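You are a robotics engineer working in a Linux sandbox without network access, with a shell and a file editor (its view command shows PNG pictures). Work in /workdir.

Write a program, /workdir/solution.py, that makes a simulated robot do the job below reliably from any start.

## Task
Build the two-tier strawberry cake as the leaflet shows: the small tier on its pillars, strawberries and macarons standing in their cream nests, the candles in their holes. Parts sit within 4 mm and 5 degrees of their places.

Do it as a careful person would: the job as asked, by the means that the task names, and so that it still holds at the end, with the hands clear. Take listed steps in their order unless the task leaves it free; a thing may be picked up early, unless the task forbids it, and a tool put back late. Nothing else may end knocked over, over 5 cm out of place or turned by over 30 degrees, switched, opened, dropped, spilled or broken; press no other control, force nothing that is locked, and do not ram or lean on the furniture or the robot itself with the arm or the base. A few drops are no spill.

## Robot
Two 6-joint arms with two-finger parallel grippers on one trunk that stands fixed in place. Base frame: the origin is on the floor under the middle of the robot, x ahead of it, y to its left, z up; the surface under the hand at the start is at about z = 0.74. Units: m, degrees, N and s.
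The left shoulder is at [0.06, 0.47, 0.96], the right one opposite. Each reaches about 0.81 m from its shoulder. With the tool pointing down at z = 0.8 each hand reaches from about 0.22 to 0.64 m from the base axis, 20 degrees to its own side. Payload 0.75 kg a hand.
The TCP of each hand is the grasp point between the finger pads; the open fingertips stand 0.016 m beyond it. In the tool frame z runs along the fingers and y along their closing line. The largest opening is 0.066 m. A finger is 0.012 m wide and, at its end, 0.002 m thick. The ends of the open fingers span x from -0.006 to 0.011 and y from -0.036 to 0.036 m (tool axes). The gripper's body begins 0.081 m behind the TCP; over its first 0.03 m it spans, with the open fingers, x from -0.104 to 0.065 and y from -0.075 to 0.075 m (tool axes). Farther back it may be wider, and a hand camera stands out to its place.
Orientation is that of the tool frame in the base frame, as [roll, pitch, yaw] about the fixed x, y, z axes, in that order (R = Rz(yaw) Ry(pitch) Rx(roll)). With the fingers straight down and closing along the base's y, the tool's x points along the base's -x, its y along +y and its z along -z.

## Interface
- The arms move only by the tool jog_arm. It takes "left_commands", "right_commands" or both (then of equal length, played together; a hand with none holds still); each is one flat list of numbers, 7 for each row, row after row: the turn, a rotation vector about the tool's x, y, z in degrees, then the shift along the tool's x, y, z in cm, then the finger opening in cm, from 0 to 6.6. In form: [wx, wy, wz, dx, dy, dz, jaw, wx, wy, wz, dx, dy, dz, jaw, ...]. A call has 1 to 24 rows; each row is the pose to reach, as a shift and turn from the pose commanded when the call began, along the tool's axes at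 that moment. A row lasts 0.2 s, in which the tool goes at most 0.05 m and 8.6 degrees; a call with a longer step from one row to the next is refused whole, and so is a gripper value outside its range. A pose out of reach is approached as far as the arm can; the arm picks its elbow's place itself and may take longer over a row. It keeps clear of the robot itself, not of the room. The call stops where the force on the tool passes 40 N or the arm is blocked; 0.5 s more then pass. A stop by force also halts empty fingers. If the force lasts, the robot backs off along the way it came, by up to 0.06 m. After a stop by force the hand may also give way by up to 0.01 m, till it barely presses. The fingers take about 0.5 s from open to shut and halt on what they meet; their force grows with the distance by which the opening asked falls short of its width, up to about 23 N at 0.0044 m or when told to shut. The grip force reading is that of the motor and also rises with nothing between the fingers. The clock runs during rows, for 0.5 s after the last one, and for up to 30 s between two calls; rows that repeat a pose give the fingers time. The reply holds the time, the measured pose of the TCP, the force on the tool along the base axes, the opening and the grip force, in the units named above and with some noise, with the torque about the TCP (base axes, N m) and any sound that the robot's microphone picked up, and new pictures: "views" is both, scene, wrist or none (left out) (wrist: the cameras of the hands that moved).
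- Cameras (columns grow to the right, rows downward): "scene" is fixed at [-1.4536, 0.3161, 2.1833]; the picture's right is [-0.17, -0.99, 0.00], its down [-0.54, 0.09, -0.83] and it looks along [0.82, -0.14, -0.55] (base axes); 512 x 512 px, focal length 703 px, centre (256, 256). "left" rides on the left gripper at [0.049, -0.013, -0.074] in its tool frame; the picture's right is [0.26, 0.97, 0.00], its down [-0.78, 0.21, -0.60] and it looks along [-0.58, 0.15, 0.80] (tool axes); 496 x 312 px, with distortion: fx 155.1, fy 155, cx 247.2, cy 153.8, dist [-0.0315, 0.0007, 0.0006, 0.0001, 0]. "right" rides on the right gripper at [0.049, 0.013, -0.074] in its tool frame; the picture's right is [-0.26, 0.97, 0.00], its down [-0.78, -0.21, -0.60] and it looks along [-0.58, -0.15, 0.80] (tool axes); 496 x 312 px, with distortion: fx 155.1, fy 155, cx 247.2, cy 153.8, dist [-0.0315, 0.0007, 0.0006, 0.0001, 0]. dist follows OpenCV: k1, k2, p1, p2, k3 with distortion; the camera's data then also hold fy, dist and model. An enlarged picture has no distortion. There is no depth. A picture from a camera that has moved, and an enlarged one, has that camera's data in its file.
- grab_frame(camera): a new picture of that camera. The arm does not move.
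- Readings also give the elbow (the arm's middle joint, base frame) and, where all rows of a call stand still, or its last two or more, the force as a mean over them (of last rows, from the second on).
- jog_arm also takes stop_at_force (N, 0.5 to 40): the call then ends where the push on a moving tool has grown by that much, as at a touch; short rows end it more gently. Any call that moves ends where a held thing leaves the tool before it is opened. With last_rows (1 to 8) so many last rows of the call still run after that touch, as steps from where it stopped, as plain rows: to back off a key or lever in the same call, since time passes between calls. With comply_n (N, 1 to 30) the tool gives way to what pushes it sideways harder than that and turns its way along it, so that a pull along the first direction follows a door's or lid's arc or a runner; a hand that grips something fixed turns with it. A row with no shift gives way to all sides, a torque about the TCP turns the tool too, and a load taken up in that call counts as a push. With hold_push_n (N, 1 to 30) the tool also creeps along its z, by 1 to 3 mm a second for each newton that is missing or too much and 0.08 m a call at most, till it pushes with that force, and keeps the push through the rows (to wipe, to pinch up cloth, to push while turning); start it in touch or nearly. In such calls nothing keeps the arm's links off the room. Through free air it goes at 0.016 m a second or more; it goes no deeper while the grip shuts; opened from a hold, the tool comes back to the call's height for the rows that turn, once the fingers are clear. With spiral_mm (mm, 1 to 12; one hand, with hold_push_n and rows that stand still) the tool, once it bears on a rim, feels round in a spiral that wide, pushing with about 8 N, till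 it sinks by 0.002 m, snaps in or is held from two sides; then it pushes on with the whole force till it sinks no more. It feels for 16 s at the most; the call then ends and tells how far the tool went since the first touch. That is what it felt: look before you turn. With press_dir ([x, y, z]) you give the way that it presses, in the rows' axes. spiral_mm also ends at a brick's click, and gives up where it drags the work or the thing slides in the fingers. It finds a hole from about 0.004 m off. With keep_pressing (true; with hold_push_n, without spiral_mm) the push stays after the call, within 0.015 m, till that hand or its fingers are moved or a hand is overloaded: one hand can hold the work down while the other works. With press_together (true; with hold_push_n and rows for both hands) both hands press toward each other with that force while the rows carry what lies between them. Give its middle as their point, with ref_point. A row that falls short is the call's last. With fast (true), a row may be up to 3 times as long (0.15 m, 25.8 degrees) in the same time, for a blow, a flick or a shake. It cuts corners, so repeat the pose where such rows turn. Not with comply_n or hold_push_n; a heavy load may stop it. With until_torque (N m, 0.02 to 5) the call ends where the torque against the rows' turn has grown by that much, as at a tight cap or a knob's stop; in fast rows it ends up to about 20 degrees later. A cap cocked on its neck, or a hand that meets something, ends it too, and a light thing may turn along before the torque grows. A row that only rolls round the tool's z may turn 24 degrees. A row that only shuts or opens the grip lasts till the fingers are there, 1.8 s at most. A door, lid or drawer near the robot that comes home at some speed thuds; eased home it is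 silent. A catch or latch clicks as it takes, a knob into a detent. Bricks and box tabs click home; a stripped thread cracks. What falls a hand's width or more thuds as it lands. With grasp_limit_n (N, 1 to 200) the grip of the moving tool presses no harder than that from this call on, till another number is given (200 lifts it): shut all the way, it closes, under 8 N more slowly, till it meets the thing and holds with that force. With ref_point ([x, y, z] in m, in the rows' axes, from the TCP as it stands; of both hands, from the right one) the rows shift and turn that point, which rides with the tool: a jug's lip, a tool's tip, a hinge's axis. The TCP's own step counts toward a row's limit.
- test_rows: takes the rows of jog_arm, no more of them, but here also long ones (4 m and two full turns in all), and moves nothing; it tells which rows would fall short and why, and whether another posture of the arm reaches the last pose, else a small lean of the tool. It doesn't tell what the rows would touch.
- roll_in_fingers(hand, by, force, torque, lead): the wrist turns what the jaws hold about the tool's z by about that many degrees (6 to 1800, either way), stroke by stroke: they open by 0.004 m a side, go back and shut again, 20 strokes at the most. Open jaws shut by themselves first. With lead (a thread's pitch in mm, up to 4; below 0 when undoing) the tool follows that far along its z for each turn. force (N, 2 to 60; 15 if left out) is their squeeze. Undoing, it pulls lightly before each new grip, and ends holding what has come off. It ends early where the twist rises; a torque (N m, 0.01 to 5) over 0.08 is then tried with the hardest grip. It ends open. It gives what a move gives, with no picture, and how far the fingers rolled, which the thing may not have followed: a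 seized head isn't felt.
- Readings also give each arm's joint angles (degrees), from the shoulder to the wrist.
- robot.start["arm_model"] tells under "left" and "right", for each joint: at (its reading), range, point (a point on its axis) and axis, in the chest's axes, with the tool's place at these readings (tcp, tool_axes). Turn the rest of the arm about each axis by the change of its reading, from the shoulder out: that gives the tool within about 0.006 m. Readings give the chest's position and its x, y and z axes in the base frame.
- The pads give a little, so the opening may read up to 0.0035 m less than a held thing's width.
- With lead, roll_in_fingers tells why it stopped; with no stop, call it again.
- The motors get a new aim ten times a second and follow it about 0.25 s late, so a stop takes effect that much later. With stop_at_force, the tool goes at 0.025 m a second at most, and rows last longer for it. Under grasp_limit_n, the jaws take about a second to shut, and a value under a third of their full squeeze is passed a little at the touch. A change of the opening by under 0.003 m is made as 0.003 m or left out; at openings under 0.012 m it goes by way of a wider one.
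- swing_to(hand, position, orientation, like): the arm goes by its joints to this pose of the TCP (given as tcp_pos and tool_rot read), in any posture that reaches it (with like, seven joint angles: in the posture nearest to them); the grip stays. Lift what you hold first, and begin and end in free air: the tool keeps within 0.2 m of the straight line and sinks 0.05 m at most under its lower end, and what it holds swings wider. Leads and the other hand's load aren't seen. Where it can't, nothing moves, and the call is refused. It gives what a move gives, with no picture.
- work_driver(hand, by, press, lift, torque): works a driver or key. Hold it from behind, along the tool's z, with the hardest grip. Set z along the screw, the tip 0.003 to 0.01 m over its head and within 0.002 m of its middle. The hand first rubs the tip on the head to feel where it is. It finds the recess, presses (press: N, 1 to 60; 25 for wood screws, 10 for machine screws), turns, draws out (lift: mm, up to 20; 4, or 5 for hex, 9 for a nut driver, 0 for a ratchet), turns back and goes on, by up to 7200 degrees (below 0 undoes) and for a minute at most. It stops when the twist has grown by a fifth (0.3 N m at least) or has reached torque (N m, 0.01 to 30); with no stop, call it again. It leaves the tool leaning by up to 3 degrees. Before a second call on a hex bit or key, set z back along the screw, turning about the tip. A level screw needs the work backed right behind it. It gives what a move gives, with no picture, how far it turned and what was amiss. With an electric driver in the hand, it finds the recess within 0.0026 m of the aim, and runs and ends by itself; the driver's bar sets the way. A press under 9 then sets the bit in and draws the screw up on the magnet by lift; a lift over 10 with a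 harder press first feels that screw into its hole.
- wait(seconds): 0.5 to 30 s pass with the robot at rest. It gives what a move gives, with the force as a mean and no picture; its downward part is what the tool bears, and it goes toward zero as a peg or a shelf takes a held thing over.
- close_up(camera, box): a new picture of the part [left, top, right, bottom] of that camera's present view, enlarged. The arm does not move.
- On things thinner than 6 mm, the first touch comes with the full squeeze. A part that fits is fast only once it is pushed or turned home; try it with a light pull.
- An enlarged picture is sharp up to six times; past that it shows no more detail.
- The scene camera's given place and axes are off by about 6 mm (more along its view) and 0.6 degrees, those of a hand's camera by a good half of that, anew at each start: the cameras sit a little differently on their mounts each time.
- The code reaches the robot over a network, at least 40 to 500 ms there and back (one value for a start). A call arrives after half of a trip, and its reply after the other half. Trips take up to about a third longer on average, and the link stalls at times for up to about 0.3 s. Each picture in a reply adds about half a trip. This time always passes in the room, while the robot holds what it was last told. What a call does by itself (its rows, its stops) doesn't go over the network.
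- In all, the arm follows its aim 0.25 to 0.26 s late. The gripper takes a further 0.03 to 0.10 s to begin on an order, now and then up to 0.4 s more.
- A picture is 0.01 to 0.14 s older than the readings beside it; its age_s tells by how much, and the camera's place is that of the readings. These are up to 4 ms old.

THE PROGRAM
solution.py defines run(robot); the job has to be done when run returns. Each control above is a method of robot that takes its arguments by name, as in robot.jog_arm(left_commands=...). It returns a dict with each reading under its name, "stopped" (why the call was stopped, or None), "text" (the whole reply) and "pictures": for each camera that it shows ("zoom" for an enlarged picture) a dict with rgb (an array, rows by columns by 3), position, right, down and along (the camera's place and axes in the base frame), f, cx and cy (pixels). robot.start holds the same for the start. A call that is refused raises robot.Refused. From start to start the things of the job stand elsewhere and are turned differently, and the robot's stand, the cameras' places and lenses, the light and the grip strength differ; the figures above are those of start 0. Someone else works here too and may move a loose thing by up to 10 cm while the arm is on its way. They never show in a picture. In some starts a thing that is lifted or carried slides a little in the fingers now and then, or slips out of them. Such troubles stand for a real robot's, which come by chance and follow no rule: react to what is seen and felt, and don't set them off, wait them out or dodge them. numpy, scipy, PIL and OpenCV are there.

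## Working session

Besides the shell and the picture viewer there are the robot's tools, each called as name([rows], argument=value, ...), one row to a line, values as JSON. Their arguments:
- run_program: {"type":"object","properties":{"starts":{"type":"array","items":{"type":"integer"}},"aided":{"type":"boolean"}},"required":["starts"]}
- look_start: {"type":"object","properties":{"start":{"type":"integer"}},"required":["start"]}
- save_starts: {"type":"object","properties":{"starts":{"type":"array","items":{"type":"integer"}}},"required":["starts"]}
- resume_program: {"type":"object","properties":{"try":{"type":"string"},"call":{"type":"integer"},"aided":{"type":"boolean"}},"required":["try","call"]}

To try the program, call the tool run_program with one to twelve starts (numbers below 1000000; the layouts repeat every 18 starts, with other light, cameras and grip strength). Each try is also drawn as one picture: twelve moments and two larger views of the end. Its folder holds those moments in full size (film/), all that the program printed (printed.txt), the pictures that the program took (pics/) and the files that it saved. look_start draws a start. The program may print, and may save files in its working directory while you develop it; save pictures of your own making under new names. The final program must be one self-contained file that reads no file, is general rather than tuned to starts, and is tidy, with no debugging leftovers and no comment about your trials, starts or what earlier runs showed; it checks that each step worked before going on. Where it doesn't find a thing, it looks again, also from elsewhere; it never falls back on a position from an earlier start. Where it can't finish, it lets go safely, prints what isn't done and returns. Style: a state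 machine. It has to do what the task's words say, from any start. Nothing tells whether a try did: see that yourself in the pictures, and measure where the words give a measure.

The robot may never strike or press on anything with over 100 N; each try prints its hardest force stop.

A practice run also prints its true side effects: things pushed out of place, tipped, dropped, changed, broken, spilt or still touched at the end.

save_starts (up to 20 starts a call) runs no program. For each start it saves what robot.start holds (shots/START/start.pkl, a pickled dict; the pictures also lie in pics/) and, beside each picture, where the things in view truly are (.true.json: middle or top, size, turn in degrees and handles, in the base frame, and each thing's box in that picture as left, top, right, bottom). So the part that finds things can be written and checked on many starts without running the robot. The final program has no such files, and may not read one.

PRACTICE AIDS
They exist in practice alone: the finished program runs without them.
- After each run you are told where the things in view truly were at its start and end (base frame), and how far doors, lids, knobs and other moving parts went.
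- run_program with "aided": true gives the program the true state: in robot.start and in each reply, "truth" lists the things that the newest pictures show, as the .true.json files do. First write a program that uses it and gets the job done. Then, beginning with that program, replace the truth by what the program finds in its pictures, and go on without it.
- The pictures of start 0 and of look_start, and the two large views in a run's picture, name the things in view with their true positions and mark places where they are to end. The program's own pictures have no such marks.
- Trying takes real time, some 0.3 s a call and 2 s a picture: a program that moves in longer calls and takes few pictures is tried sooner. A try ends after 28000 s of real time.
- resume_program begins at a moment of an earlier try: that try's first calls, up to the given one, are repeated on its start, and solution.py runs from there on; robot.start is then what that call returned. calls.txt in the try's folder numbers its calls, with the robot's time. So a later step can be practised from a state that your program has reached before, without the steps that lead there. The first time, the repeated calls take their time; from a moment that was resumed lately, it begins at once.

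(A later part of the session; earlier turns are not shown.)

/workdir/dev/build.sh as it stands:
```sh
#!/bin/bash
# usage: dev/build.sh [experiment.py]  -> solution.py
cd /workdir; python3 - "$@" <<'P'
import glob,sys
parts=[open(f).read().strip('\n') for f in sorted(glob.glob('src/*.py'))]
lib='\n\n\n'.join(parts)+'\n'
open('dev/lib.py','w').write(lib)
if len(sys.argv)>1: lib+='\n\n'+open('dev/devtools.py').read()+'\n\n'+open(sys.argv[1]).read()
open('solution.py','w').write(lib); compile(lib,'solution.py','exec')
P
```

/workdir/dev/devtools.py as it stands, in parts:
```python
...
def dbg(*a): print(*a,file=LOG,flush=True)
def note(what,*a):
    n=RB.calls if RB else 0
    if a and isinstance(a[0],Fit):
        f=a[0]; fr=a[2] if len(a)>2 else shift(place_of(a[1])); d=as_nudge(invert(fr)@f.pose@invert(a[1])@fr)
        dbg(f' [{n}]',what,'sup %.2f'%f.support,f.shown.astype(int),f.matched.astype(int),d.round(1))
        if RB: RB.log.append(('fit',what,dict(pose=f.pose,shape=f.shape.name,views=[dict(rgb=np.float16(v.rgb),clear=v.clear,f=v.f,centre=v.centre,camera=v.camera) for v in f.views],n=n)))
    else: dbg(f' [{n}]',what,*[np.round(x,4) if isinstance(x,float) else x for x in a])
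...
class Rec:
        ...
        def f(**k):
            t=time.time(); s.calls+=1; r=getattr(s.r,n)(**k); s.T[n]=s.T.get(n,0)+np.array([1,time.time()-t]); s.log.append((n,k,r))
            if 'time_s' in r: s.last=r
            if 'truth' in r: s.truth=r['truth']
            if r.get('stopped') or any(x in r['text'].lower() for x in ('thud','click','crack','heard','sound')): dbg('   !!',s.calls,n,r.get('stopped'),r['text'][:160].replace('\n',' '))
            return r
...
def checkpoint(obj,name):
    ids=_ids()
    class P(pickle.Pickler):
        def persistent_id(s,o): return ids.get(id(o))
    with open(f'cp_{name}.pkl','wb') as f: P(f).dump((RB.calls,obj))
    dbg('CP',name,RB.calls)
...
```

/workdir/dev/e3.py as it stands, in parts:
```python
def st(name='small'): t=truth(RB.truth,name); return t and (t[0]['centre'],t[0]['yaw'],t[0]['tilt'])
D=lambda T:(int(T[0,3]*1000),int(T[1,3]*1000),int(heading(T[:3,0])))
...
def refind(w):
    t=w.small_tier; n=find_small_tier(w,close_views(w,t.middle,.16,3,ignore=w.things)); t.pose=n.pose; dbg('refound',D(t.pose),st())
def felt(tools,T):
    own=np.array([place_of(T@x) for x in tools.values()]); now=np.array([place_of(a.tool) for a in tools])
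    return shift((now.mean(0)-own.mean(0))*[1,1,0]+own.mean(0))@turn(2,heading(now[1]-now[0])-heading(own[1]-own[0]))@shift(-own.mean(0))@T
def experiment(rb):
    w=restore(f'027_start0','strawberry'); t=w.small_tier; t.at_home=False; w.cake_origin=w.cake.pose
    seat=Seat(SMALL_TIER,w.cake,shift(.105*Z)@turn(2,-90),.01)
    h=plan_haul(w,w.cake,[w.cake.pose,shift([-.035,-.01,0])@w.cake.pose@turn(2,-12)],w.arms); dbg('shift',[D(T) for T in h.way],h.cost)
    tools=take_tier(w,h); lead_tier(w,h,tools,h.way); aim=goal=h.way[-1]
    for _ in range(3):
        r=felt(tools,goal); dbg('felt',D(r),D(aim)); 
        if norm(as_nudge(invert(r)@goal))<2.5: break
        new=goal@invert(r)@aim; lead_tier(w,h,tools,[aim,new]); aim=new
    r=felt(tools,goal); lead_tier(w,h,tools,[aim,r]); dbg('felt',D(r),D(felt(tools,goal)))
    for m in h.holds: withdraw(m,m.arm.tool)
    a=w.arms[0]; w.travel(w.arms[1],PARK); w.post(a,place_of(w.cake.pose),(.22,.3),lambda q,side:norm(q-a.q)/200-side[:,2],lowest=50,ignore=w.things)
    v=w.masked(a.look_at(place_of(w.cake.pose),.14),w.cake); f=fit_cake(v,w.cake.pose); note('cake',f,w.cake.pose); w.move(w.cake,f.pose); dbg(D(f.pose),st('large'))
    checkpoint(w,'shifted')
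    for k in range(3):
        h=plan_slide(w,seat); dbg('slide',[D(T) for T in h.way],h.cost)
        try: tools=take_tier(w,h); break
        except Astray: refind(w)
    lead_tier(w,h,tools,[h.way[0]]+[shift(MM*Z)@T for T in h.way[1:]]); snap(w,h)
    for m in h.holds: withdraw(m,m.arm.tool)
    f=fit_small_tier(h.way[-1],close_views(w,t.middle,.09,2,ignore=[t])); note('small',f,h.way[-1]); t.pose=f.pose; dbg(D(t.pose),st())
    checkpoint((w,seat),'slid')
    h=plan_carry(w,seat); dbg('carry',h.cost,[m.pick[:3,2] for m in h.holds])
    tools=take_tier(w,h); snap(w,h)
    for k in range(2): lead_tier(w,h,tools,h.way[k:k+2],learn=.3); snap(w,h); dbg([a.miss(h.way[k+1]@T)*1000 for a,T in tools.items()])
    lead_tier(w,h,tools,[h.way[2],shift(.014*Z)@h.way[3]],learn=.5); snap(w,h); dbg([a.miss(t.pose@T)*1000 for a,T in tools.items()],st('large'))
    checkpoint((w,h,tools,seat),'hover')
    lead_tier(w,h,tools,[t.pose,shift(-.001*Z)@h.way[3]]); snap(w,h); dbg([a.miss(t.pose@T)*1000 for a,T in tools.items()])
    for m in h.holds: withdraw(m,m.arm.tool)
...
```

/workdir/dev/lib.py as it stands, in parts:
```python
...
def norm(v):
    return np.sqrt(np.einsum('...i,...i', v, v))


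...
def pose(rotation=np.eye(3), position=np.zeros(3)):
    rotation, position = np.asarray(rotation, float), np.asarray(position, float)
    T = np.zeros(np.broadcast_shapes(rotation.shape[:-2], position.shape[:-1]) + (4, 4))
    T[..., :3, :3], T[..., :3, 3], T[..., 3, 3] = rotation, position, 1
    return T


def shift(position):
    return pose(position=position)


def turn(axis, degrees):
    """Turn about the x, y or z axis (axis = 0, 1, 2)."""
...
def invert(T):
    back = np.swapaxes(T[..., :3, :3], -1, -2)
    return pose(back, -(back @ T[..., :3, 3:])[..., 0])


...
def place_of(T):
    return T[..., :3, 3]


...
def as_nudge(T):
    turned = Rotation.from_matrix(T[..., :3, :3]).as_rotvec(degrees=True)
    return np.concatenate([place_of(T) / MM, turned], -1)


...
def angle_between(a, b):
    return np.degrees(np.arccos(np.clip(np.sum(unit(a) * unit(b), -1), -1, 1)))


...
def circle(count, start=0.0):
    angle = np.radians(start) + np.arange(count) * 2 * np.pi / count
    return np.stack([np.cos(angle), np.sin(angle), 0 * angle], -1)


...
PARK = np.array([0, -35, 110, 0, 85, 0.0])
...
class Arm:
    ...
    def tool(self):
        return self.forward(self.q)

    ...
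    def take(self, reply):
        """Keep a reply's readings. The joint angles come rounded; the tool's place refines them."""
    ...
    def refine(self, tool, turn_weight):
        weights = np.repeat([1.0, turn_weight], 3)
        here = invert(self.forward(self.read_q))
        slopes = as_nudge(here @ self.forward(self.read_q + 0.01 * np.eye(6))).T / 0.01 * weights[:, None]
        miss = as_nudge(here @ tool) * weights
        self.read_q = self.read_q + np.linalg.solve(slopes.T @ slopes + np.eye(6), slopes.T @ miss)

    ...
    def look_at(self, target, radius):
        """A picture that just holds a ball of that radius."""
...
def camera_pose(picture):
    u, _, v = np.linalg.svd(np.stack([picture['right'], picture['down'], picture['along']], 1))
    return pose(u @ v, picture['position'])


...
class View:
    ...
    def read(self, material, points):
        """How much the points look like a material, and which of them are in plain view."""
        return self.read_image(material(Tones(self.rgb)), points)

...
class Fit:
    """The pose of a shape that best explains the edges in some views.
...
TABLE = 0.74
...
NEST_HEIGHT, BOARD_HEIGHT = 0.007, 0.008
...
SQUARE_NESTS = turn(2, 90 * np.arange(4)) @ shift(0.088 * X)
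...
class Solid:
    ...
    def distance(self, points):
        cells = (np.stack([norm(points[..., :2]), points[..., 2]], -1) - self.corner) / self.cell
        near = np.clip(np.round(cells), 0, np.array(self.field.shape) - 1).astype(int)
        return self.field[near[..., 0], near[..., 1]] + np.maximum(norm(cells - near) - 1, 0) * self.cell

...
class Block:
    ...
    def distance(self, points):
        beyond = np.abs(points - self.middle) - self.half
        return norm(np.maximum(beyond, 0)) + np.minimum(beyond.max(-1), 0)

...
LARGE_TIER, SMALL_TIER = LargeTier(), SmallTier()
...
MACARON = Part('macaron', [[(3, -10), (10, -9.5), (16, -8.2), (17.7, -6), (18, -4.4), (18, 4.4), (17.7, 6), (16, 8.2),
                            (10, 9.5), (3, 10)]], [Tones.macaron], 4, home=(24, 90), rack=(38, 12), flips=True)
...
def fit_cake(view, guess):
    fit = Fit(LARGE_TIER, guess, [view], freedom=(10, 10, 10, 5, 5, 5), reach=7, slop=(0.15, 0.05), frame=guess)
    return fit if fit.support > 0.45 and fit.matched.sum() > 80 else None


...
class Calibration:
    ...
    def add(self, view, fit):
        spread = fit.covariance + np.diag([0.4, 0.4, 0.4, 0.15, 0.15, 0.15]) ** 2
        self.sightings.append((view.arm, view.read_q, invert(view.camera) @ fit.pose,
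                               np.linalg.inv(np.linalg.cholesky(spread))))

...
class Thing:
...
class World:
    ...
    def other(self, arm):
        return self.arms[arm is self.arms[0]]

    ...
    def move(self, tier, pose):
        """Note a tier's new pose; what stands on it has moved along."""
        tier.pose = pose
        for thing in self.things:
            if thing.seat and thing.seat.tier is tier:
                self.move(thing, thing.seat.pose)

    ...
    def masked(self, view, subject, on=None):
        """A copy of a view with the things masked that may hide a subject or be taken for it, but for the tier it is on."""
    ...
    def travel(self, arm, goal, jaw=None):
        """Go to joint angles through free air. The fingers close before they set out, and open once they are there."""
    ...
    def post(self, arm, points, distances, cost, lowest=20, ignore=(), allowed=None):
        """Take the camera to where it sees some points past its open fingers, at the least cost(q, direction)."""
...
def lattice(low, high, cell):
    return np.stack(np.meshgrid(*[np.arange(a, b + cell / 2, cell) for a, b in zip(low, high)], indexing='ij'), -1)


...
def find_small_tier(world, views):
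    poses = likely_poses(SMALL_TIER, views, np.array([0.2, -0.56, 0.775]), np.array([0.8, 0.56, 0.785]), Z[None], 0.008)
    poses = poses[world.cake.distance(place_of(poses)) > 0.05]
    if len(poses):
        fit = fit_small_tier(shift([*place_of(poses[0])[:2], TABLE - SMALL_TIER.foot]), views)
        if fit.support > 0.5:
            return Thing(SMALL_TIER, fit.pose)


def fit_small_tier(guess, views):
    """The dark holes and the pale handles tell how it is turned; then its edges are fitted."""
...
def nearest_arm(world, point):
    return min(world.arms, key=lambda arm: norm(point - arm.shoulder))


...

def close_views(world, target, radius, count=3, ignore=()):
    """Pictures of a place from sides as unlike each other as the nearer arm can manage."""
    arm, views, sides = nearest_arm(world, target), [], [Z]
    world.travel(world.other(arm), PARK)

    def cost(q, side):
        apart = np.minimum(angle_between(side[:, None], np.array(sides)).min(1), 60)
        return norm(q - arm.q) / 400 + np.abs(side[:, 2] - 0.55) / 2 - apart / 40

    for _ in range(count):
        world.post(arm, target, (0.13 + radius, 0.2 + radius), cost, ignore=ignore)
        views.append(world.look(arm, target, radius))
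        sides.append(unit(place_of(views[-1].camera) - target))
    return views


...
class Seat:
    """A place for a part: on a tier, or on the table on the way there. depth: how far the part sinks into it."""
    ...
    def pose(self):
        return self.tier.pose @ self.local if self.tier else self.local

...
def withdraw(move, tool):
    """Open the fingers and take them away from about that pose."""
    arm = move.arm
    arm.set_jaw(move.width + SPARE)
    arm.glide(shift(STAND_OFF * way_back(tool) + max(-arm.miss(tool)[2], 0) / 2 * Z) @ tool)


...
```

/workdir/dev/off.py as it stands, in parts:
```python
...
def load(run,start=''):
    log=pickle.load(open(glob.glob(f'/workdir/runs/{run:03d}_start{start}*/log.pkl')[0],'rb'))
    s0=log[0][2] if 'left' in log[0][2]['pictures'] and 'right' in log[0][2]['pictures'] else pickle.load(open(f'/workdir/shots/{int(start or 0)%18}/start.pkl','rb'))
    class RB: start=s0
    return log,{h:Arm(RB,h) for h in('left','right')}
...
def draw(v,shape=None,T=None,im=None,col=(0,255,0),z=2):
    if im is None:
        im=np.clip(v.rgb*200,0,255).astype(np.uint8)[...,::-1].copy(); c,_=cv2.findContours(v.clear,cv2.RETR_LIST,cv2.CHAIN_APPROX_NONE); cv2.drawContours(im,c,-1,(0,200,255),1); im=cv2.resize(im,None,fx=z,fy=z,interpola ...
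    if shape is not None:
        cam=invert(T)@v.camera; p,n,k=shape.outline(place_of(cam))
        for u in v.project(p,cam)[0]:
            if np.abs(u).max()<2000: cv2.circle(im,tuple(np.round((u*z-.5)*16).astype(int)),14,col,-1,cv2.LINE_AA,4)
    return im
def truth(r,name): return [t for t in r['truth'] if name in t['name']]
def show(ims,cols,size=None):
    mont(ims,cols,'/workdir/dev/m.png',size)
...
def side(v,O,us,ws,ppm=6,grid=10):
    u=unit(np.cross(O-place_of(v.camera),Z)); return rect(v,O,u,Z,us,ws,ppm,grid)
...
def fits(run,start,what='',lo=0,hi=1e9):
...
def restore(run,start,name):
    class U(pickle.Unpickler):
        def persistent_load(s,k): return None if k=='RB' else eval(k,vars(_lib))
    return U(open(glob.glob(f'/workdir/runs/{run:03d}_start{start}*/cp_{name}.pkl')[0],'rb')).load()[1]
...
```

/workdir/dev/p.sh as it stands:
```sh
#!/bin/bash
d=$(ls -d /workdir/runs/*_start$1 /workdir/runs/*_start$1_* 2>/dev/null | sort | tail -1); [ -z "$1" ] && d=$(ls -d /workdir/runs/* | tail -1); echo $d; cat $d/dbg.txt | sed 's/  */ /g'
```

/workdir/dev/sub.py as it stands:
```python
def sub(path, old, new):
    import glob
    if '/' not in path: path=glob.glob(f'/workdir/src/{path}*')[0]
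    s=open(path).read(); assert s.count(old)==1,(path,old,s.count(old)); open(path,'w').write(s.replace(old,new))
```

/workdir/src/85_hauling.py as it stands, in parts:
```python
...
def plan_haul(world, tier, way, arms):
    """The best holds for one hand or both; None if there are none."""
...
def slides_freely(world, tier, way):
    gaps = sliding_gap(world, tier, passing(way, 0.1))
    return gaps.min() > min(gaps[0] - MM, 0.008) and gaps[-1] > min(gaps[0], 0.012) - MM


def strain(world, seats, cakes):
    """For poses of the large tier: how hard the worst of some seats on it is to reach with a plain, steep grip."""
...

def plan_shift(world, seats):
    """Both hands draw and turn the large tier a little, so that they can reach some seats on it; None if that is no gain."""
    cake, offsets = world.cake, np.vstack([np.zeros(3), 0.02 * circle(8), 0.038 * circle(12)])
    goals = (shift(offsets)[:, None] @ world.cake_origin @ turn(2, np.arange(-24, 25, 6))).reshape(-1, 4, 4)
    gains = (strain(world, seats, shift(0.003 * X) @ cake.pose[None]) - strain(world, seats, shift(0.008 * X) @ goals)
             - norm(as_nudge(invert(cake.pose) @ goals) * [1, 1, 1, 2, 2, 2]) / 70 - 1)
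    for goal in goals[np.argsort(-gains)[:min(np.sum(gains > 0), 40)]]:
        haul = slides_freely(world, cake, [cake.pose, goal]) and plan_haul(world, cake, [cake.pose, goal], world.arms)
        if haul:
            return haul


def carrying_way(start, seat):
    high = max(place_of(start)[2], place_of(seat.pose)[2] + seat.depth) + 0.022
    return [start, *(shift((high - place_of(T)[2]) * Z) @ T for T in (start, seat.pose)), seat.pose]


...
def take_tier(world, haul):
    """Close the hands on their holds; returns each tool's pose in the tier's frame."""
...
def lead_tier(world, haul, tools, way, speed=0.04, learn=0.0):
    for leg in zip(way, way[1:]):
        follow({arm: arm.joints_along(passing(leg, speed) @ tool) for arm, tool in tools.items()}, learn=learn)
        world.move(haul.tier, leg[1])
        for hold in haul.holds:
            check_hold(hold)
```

View /workdir/dev/m.png

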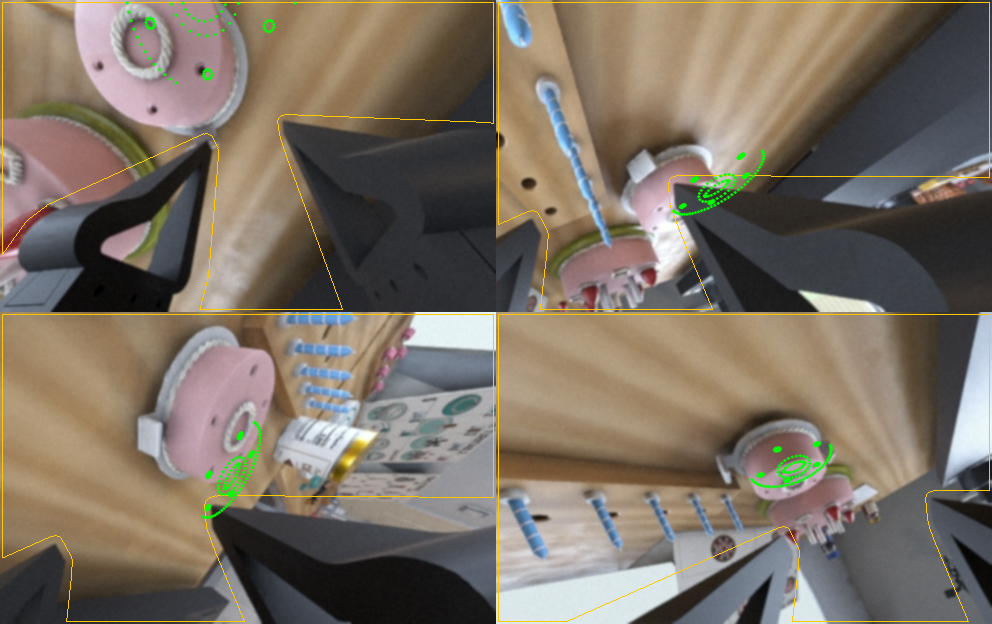

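```bash
cd /workdir; python3 - <<'E'
import sys; sys.path.insert(0,'dev')
from sub import sub
s=open('src/85_hauling.py').read()
a=s.index('def plan_shift'); b=s.index('def carrying_way')
s=s[:a]+'''def plan_shift(world, seats, limit):
    """Both hands slide the large tier, to within a limit of where it stood, so that they can reach some seats on it."""
    cake = world.cake
    offsets = lattice((-0.12, -0.06, 0), (0.04, 0.06, 0), 0.01).reshape(-1, 3)
    goals = shift(world.cake_origin + offsets[norm(offsets) <= limit] - place_of(cake.pose)) @ cake.pose
    astray = norm(place_of(cake.pose) - world.cake_origin) > limit + 0.005
    gains = (strain(world, seats, shift(0.003 * X) @ cake.pose[None]) + 30 * astray
             - strain(world, seats, shift(0.008 * X) @ goals) - norm(place_of(goals) - place_of(cake.pose)) / 0.07 - 1)
    for goal in goals[np.argsort(-gains)[:min(np.sum(gains > 0), 60)]]:
        haul = slides_freely(world, cake, [cake.pose, goal]) and plan_haul(world, cake, [cake.pose, goal], world.arms)
        if haul:
            return haul


'''+s[b:]
open('src/85_hauling.py','w').write(s)
sub('65','''def close_views(world, target, radius, count=3, ignore=()):
    """Pictures of a place from sides as unlike each other as the nearer arm can manage."""
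    arm, views, sides = nearest_arm(world, target), [], [Z]
    world.travel(world.other(arm), PARK)

    def cost(q, side):
        apart = np.minimum(angle_between(side[:, None], np.array(sides)).min(1), 60)
        return norm(q - arm.q) / 400 + np.abs(side[:, 2] - 0.55) / 2 - apart / 40

    for _ in range(count):
        world.post(arm, target, (0.13 + radius, 0.2 + radius), cost, ignore=ignore)
''','''def close_views(world, target, radius, count=3, ignore=(), lowest=20):
    """Pictures of a place from sides as unlike each other as the nearer arm can manage."""
    arm, views, sides = nearest_arm(world, target), [], [Z]
    world.travel(world.other(arm), PARK)

    def cost(q, side):
        apart = np.minimum(angle_between(side[:, None], np.array(sides)).min(1), 60)
        return norm(q - arm.q) / 400 + np.abs(side[:, 2] - 0.55) / 2 - apart / 40

    for _ in range(count):
        world.post(arm, target + np.vstack([0 * Z, min(radius, 0.1) * circle(4)]) if radius > 0.05 else target,
                   (0.13 + radius, 0.2 + radius), cost, lowest, ignore)
''')
sub('60','''    poses = poses[world.cake.distance(place_of(poses)) > 0.05]
    if len(poses):
        fit = fit_small_tier(shift([*place_of(poses[0])[:2], TABLE - SMALL_TIER.foot]), views)
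        if fit.support > 0.5:
            return Thing(SMALL_TIER, fit.pose)
''','''    places = place_of(poses[world.cake.distance(place_of(poses)) > 0.05])
    for _ in range(4):
        if len(places):
            fit = fit_small_tier(shift([*places[0, :2], TABLE - SMALL_TIER.foot]), views)
            if fit.support > 0.5:
                return Thing(SMALL_TIER, fit.pose)
            places = places[norm(places - places[0]) > 0.03]
''')
E
python3 - <<'E'
s=open('/workdir/dev/e3.py').read()
a=s.index('def experiment'); b=s.index("    checkpoint(w,'shifted')")
s=s[:a]+'''def do_shift(w,seats,limit):
    h=plan_shift(w,seats,limit); dbg('shift',[D(T) for T in h.way],h.cost)
    tools=take_tier(w,h); lead_tier(w,h,tools,h.way); goal=h.way[-1]
    r=felt(tools,goal); lead_tier(w,h,tools,[goal,r]); dbg('felt',D(r),D(felt(tools,goal)))
    for m in h.holds: withdraw(m,m.arm.tool)
    a=w.arms[0]; w.travel(w.arms[1],PARK); w.post(a,place_of(w.cake.pose),(.22,.3),lambda q,side:norm(q-a.q)/200-side[:,2],lowest=50,ignore=w.things)
    v=w.masked(a.look_at(place_of(w.cake.pose),.14),w.cake); f=fit_cake(v,w.cake.pose); note('cake',f,w.cake.pose); w.move(w.cake,f.pose); dbg(D(f.pose),st('large'))
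def experiment(rb):
    w=restore(f'027_start0','strawberry'); t=w.small_tier; t.at_home=False; w.cake_origin=place_of(w.cake.pose)
    seat=Seat(SMALL_TIER,w.cake,shift(.105*Z)@turn(2,-90),.01)
    do_shift(w,[Seat(MACARON,w.cake,h@shift(.018*Z)@turn(1,90),NEST_HEIGHT) for h in SQUARE_NESTS],.13)
    do_shift(w,[seat],.065)
'''+s[b:]
s=s.replace('close_views(w,t.middle,.16,3,ignore=w.things)','close_views(w,t.middle,.16,3,ignore=w.things,lowest=50)').replace("close_views(w,t.middle,.09,2,ignore=[t])","close_views(w,t.middle,.09,2,ignore=[t],lowest=45)")
open('/workdir/dev/e3.py','w').write(s)
E
dev/build.sh dev/e3.py
```

```text
(no output)
```

resume_program(try="027_start0", call=390, aided=true)

```text
start 0: the program ran to its end; ended at 934 s after 103 calls; force stops 0; side effects: none; picture: runs/038_start0/film.png
truly, at the start (base frame, m): large cake tier middle [0.545, 0.018, 0.781], turned -92.0 degrees; small cake tier middle [0.382, -0.251, 0.774], turned -52.0 degrees; cake pillar middle [0.578, -0.243, 0.798], turned -82.0 degrees; cake pillar middle [0.585, -0.295, 0.798], turned -82.0 degrees; cake pillar middle [0.593, -0.346, 0.798], turned -82.0 degrees; cake pillar middle [0.6, -0.398, 0.798], turned -82.0 degrees; birthday candle middle [0.525, -0.237, 0.788], turned -82.0 degrees; birthday candle middle [0.531, -0.282, 0.788], turned -82.0 degrees; birthday candle middle [0.538, -0.328, 0.788], turned -82.0 degrees; birthday candle middle [0.544, -0.373, 0.788], turned -82.0 degrees; birthday candle middle [0.55, -0.419, 0.788], turned -82.0 degrees; hulled strawberry middle [0.284, 0.009, 0.759], turned -70.0 degrees; hulled strawberry middle [0.505, 0.239, 0.767], turned 152.0 degrees; hulled strawberry middle [0.692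, 0.319, 0.759], turned -104.0 degrees; hulled strawberry middle [0.314, 0.123, 0.759], turned 47.0 degrees; hulled strawberry middle [0.684, 0.242, 0.759], turned 104.0 degrees
truly, at the end (base frame, m): large cake tier middle [0.485, 0.045, 0.781], turned -87.0 degrees; small cake tier middle [0.49, 0.041, 0.904], turned -91.0 degrees; cake pillar middle [0.513, 0.077, 0.818], turned 14.0 degrees; cake pillar middle [0.453, 0.074, 0.818], turned -21.0 degrees; cake pillar middle [0.516, 0.016, 0.818], turned -23.0 degrees; cake pillar middle [0.455, 0.013, 0.818], turned -27.0 degrees; birthday candle middle [0.524, -0.237, 0.788], turned -82.0 degrees; birthday candle middle [0.531, -0.282, 0.788], turned -82.0 degrees; birthday candle middle [0.537, -0.328, 0.788], turned -82.0 degrees; birthday candle middle [0.544, -0.373, 0.788], turned -82.0 degrees; birthday candle middle [0.55, -0.419, 0.788], turned -82.0 degrees; hulled strawberry middle [0.428, -0.019, 0.835], turned -142.0 degrees; hulled strawberry middle [0.423, 0.102, 0.835], turned 143.0 degrees; hulled strawberry middle [0.692, 0.319, 0.759], turned -104.0 degrees; hulled strawberry middle [0.548, -0.012, 0.835], turned 32.0 degrees; hulled strawberry middle [0.543, 0.107, 0.835], turned 92.0 degrees
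```

```bash
cd /workdir; dev/p.sh 0
```

```text
/workdir/runs/038_start0
shift [(548, 19, -1), (478, 59, -1)] 0.12615253508564306
 [394] near sup 0.98 [60] [59] [-0.9 0.7 -0.5 -0.1 -0.2 0.1]
 [397] take [ 0.54 -0.07 1.92]
 [398] width 0.0132 0.014
 [400] near sup 0.80 [44] [35] [-1.4 -1. -0.6 0.1 -0.3 0.1]
 [403] take [0.65 1.93 0.21]
 [404] width 0.013 0.014
felt (483, 56, 4) (483, 56, 4)
 [414] cake sup 0.85 [227] [193] [ 1.5 -1.9 -0.3 0.1 -0.3 -0. ]
(484, 54, 4) ([0.482, 0.054, 0.781], -86.0, 0)
shift [(484, 54, 4), (488, 39, 4)] 0.1604405695659436
 [417] near sup 0.98 [61] [60] [-0.2 0.8 -0.5 -0.2 -0.1 0.1]
 [422] take [-0.01 0.63 -0.37]
 [423] width 0.013 0.014
 [426] near sup 1.00 [43] [43] [-0.9 -0.6 -0.2 0.3 0.1 0.3]
 [429] take [ 0.86 -0.34 1.23]
 [430] width 0.013 0.014
felt (488, 43, 3) (488, 44, 3)
 [440] cake sup 0.82 [267] [218] [ 0. 1.5 -0.4 -0. -0.2 0.2]
(488, 45, 3) ([0.485, 0.045, 0.781], -87.0, 0)
CP shifted 440
slide [(386, -249, -51), (378, -224, -61), (370, -199, -71)] 2.9217422811360425
 [444] near sup 1.00 [73] [73] [-0.9 1.5 -0.4 -0. -0.2 0.1]
 [446] take [ 0.52 -0.16 0.73]
 [447] width 0.026 0.028
([0.368, -0.205, 0.774], -71.0, 0) [(0.0235, array([-3.9, -8.8, 2.3]))]
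 [458] small sup 0.87 [149 129] [140 102] [ 1.9 -2.3 -1.2 -0.2 0.1 1.3]
(371, -202, -70) ([0.368, -0.205, 0.774], -71.0, 0)
CP slid 458
carry 2.653321844253661 [array([ 0.5 , -0. , -0.87]), array([-0.71, 0. , -0.71])]
 [462] near sup 0.55 [139] [77] [ 1.1 -0. -0.8 0.5 -0.8 -0.6]
 [464] take [ 0.21 -0.99 0.68]
 [465] width 0.026 0.028
 [467] near sup 0.49 [115] [56] [ 1.3 1.2 -1.8 -0.3 -0.7 -5.4]
 [470] take [-0.66 0.66 0.02]
 [471] width 0.0235 0.028
([0.367, -0.206, 0.774], -73.0, 0) [(0.026, array([-3.5, 9. , 3.1])), (0.0235, array([-1.6, -1.8, 3.6]))]
([0.365, -0.204, 0.918], -72.0, 3) [(0.023, array([ 2.7, -5.8, -5.8])), (0.0232, array([ 1.7, 1. , -6.1]))]
[array([2.44, 0.1 , 9.07]), array([ 0.41, -0.83, 1.57])]
([0.481, 0.041, 0.921], -90.0, 1) [(0.023, array([-3.4, 1.9, -3.1])), (0.023, array([-7.8, -6.4, -0.8]))]
[array([2.4 , 0.72, 1.92]), array([0.92, 2. , 1.53])]
([0.484, 0.042, 0.905], -89.0, 2) [(0.023, array([-7.3, 3.6, 1. ])), (0.023, array([ 0. , -0.4, 2.6]))]
[array([ 0.01, -0.64, 0.19]), array([-1.8 , 0.98, -1.1 ])] ([0.485, 0.045, 0.781], -87.0, 0)
CP hover 484
([0.487, 0.042, 0.901], -89.0, 0) [(0.0232, array([ 0.2, -0.3, 6.2])), (0.0232, array([-1.2, -2.9, 8.3]))]
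[array([-2.87, 1.25, -6.58]), array([ -4.86, 0.37, -10.63])]
([0.49, 0.041, 0.904], -91.0, 0) [(0.0413, array([ 0. , -0.4, -4.9])), (0.0415, array([-0.3, 0.3, -4.7]))]
CP tier 493
real 280 cpu 6 sim 933.3 {'jog_arm': array([ 79. , 259.1]), 'close_up': array([24. , 15.43])}
```

```bash
cd /workdir/dev; ls ../runs/038_start0/film | tr '\n' ' '; cat > t.py <<'E'
from off import *
log,arms=load(38,0); w=restore(38,0,'shifted')
arms={a.name:a for a in w.arms}
vs=list(views(log,arms))[-6:]
show([cv2.resize(v.raw[...,::-1],None,fx=1.4,fy=1.4) for v in vs],2)
E
python3 t.py
```

```text
00_686s.png 01_723s.png 02_723s.png 03_765s.png 04_765s.png 05_806s.png 06_806s.png 07_851s.png 08_851s.png 09_898s.png 10_898s.png 11_934s.png 
```

View /workdir/dev/m.png

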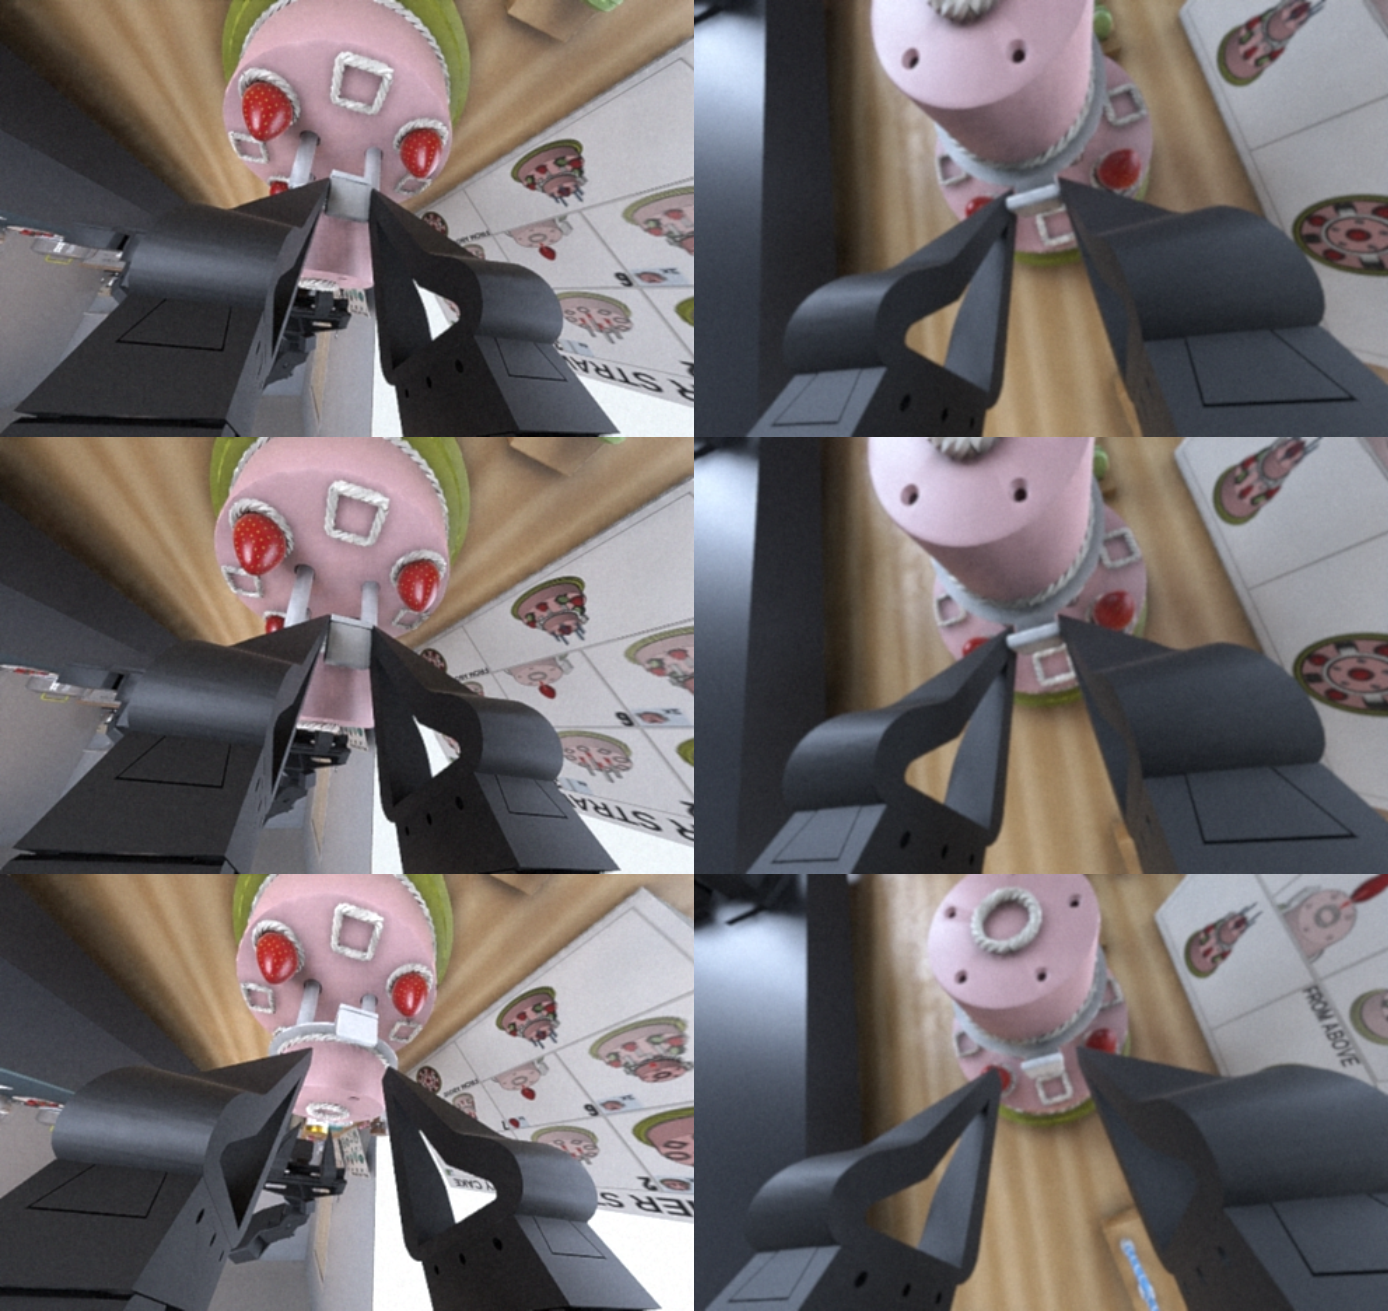

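```bash
cd /workdir/dev; python3 -c "
import cv2; im=cv2.imread('../runs/038_start0/film.png'); print(im.shape); h=im.shape[0]; cv2.imwrite('m.png',im[int(h*.5):])"
```

```text
(1000, 1280, 3)
```

View /workdir/dev/m.png

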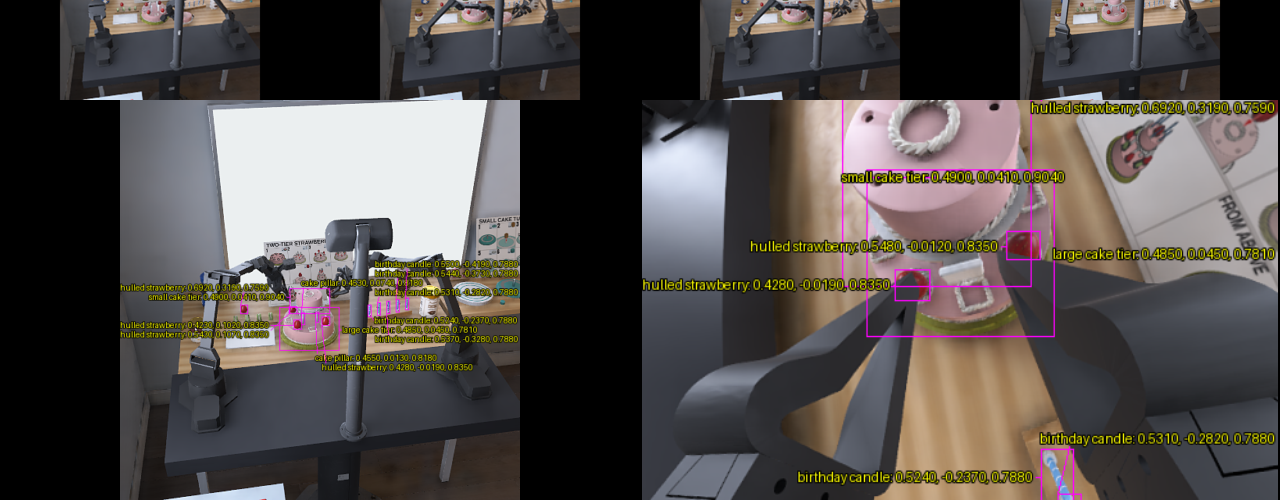

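```bash
cd /workdir/dev; cat > t.py <<'E'
from off import *
ims=[]
for k,n,sh,T,vs in fits(38,0,'near,small',441,500)+fits(37,0,'near',421,500): ims+=[cv2.resize(draw(v,sh,T),None,fx=.7,fy=.7,interpolation=cv2.INTER_AREA) for v in vs]
show(ims,2)
E
python3 t.py
```

```text
(no output)
```

View /workdir/dev/m.png

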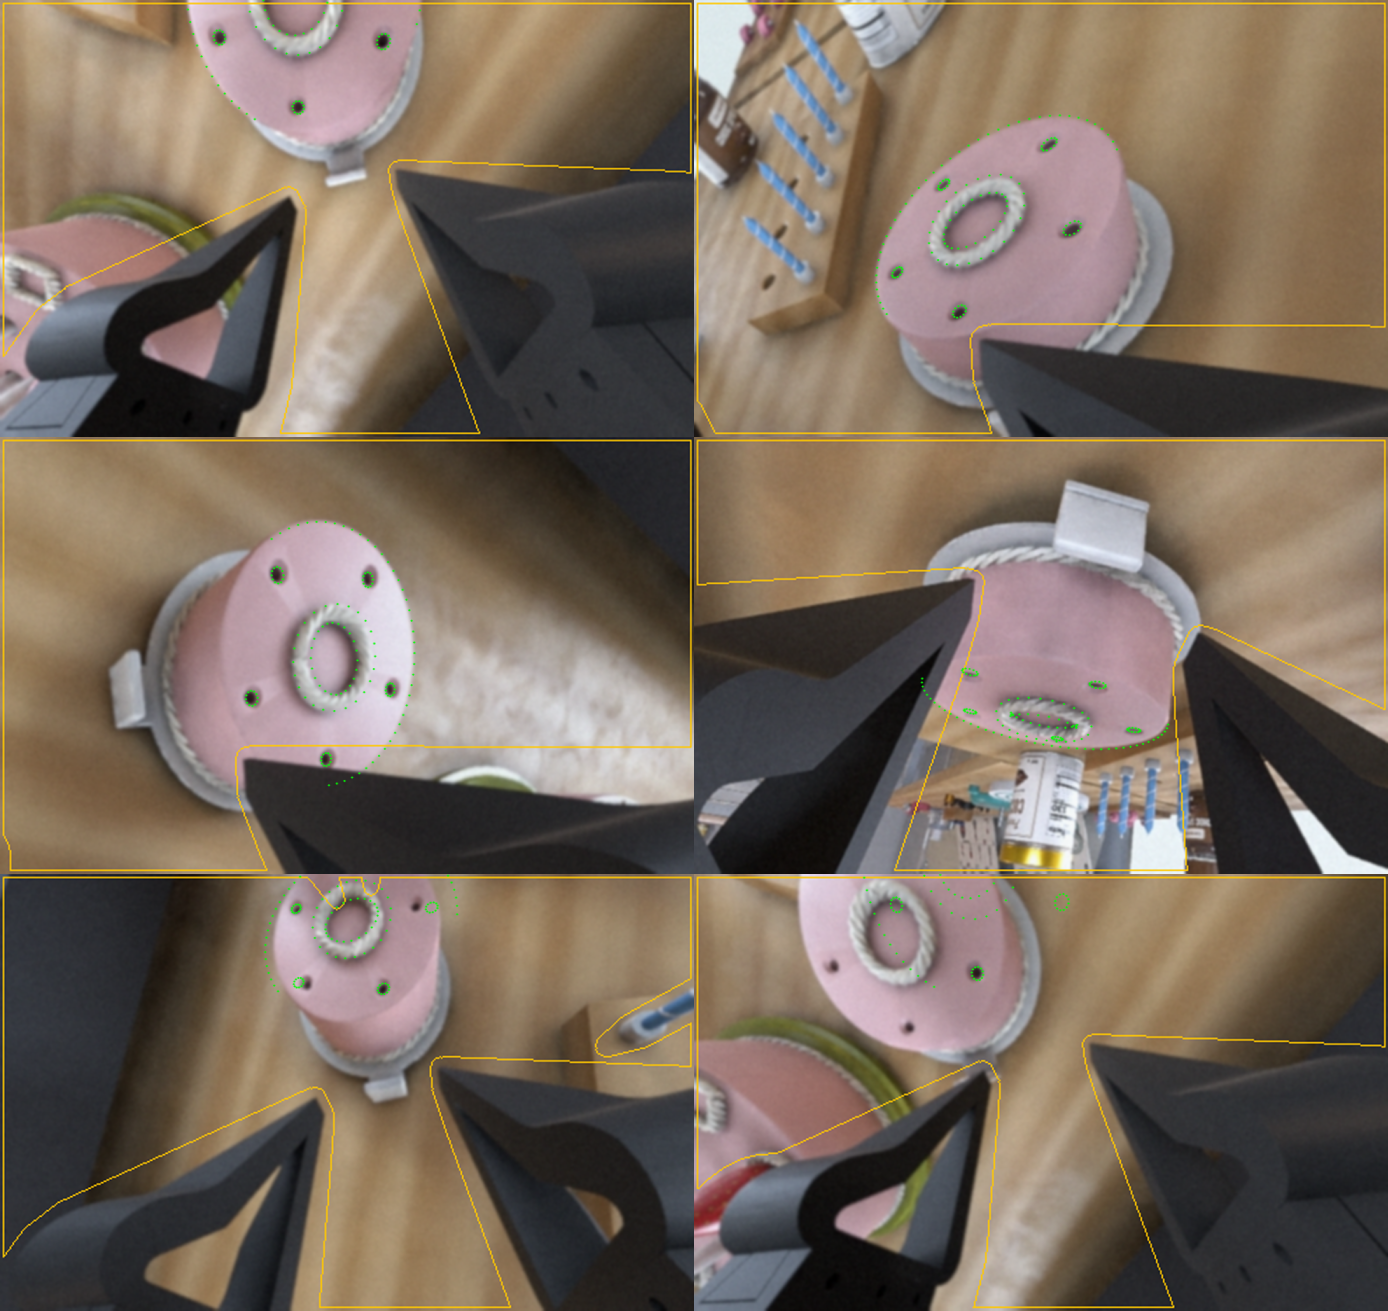

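```bash
cd /workdir/dev; cat > t.py <<'E'
from off import *
log,arms=load(38,0)
F=fits(38,0,'near,small',441,500)
T0=F[1][3]
for k,n,sh,T,vs in F:
    for v in vs:
        f=Fit(sh,T0 if n>450 else T,[v],(15,15,15,3,3,8),reach=9); print(n,v.f,v.centre,v.rgb.shape,place_of(v.camera),'%.2f'%f.support,as_nudge(invert(T0 if n>450 else T)@f.pose))
c=390
for n,k,r in log[1:]:
    if n in('jog_arm','close_up','swing_to'):
        c+=1
        if 464<c<471: print(c,n,k.get('box'),len(k.get('right_commands',[]))//7,r.get('right_joint angles'),r.get('right_tcp_pos'),r.get('time_s'),r['pictures'].get('zoom',{}).get('age_s'),r['text'][:0])
E
python3 t.py
```

```text
444 134.0 [247.1 154.1] (312, 496, 3) [ 0.33 -0.2   0.9 ] 1.00 [-0.01  0.08 -0.53  0.45  0.23  0.15]
458 304.0 [103.7 322.9] (312, 496, 3) [ 0.28 -0.06  0.95] 0.98 [-1.72  0.03  0.4   0.34 -0.34  0.1 ]
458 273.0 [ 83.8 302. ] (312, 496, 3) [ 0.46 -0.33  0.94] 0.78 [ 1.6   0.05  0.53 -0.79  0.24  0.22]
462 298.7 [274.5 173.8] (312, 496, 3) [ 0.3  -0.04  0.86] 0.55 [ 1.5   1.33 -1.38  1.22  0.19 -0.22]
467 155.0 [271.8 176.3] (312, 496, 3) [ 0.42 -0.31  0.9 ] 0.76 [-20.01  -1.94 -17.5   -0.29   4.88  -1.25]
465 jog_arm None 0 [1.5, -35.4, 0.0, 110.1, -4.0, 86.4, 2.8] [0.2887, -0.4779, 1.1297] 884.5 None 
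466 jog_arm None 16 [6.0, 30.7, 0.0, 109.5, 45.3, 65.7, 45.8] [0.3954, -0.305, 0.8121] 888.4 None 
467 close_up [10, 0, 449, 275] 0 None None None 0.032 
468 jog_arm None 12 [7.0, 31.3, 0.0, 115.2, 52.0, 58.7, 43.0] [0.3834, -0.2952, 0.7904] 891.6 None 
469 jog_arm None 13 [6.7, 31.2, 0.0, 115.1, 51.6, 58.9, 43.1] [0.3839, -0.2967, 0.7919] 894.8 None 
470 jog_arm None 11 [8.5, 35.1, 0.0, 114.8, 54.7, 56.0, 40.3] [0.3813, -0.2854, 0.7672] 897.6 None 
```

```bash
cd /workdir/dev; cat > t.py <<'E'
from off import *
for run,s in ((38,0),(27,0),(27,5)):
  log,arms=load(run,s); seen=set()
  for n,k,r in log[1:]:
    if n=='close_up' and k['box'][2]-k['box'][0]>300 and tuple(k['box']) not in seen:
        seen.add(tuple(k['box'])); p=r['pictures']['zoom']; b=k['box']; z=496/(b[2]-b[0]); L=arms[k['camera']].lens
        if len(seen)<7 or b[0]==10: print(run,k['camera'],b,p['rgb'].shape[:2],p['f'],p['cx'],p['cy'],'f/z %.1f'%(p['f']/z),L['f'],[x for x in p if x not in('rgb','position','right','down','along','f','cx','cy','age_s')])
E
python3 t.py; ls ../runs/038_start0/pics | tail -30 | head -12
```

```text
38 left [0, 0, 425, 267] (312, 496) 158.2 295.0 181.8 f/z 135.6 155.1 []
38 left [80, 0, 461, 239] (312, 496) 182.8 213.8 203.1 f/z 140.4 155.1 []
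38 right [0, 0, 496, 312] (312, 496) 134.0 247.1 154.1 f/z 134.0 155.1 []
38 right [10, 0, 449, 275] (312, 496) 155.0 271.8 176.3 f/z 137.2 155.1 []
27 left [50, 0, 496, 280] (312, 496) 150.5 214.1 173.1 f/z 135.3 155.1 []
27 left [13, 0, 333, 201] (312, 496) 212.8 369.5 241.2 f/z 137.3 155.1 []
27 left [175, 0, 496, 201] (312, 496) 209.9 104.3 241.5 f/z 135.8 155.1 []
27 right [72, 0, 413, 214] (312, 496) 208.0 255.5 225.9 f/z 143.0 155.1 []
27 right [73, 0, 412, 213] (312, 496) 209.3 255.7 226.9 f/z 143.0 155.1 []
27 right [24, 0, 325, 189] (312, 496) 228.1 373.5 255.8 f/z 138.4 155.1 []
27 left [55, 0, 496, 277] (312, 496) 152.2 210.6 175.1 f/z 135.3 155.1 []
27 left [15, 0, 332, 199] (312, 496) 215.3 369.8 243.6 f/z 137.6 155.1 []
27 left [191, 0, 494, 190] (312, 496) 222.1 86.0 254.9 f/z 135.7 155.1 []
27 left [0, 0, 385, 242] (312, 496) 174.9 326.3 201.0 f/z 135.8 155.1 []
27 right [71, 0, 414, 215] (312, 496) 206.6 255.5 224.7 f/z 142.9 155.1 []
27 right [131, 0, 475, 216] (312, 496) 199.7 161.0 224.7 f/z 138.5 155.1 []
511_zoom.json
511_zoom.png
515_zoom.json
515_zoom.png
520_zoom.json
520_zoom.png
526_zoom.json
526_zoom.png
527_zoom.json
527_zoom.png
530_zoom.json
530_zoom.png
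```

```bash
cd /workdir/dev; cat > t.py <<'E'
from off import *
log,arms=load(38,0); w=restore(38,0,'shifted'); arms={a.name:a for a in w.arms}; a=arms['right']
F=fits(38,0,'near,small',441,500); T0=F[1][3]
print(a.offsets)
c=390; ims=[]
for n,k,r in log[1:]:
    if n in('jog_arm','close_up','swing_to'):
        c+=1
        if 'right_tcp_pos' in r: a.take(r)
        if c in(444,467):
            p=r['pictures']['zoom']; print(c,place_of(a.tool),a.read_q,place_of(a.read_pose@a.stated_mount),p['position']); a.refine(camera_pose(p)@invert(a.stated_mount),10); print(a.read_q,place_of(a.tool@a.mount),[(t['centre'],t['yaw']) for t in truth(r,'small')])
v=F[3][4][0]
f=Fit(SMALL_TIER,T0,[v],(15,15,15,3,3,8),reach=9)
show([draw(v,SMALL_TIER,T0),draw(v,SMALL_TIER,f.pose)],1)
E
python3 t.py
```

```text
[-1.21  0.01  0.12  3.67 -1.33 -2.67]
444 [ 0.33 -0.17  0.82] [ 59.76  27.26 102.76 -28.17  62.03 -52.87] [ 0.33 -0.19  0.91] [ 0.32 -0.19  0.91]
[ 59.89  27.12 103.1  -28.33  61.84 -52.54] [ 0.33 -0.2   0.9 ] [([0.382, -0.251, 0.774], -52.0)]
467 [ 0.41 -0.3   0.81] [  5.94  30.67 109.5   45.29  65.69  45.83] [ 0.42 -0.31  0.9 ] [ 0.42 -0.31  0.9 ]
[  5.85  30.81 109.38  45.28  65.84  45.81] [ 0.42 -0.31  0.9 ] [([0.369, -0.205, 0.774], -71.0)]
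```

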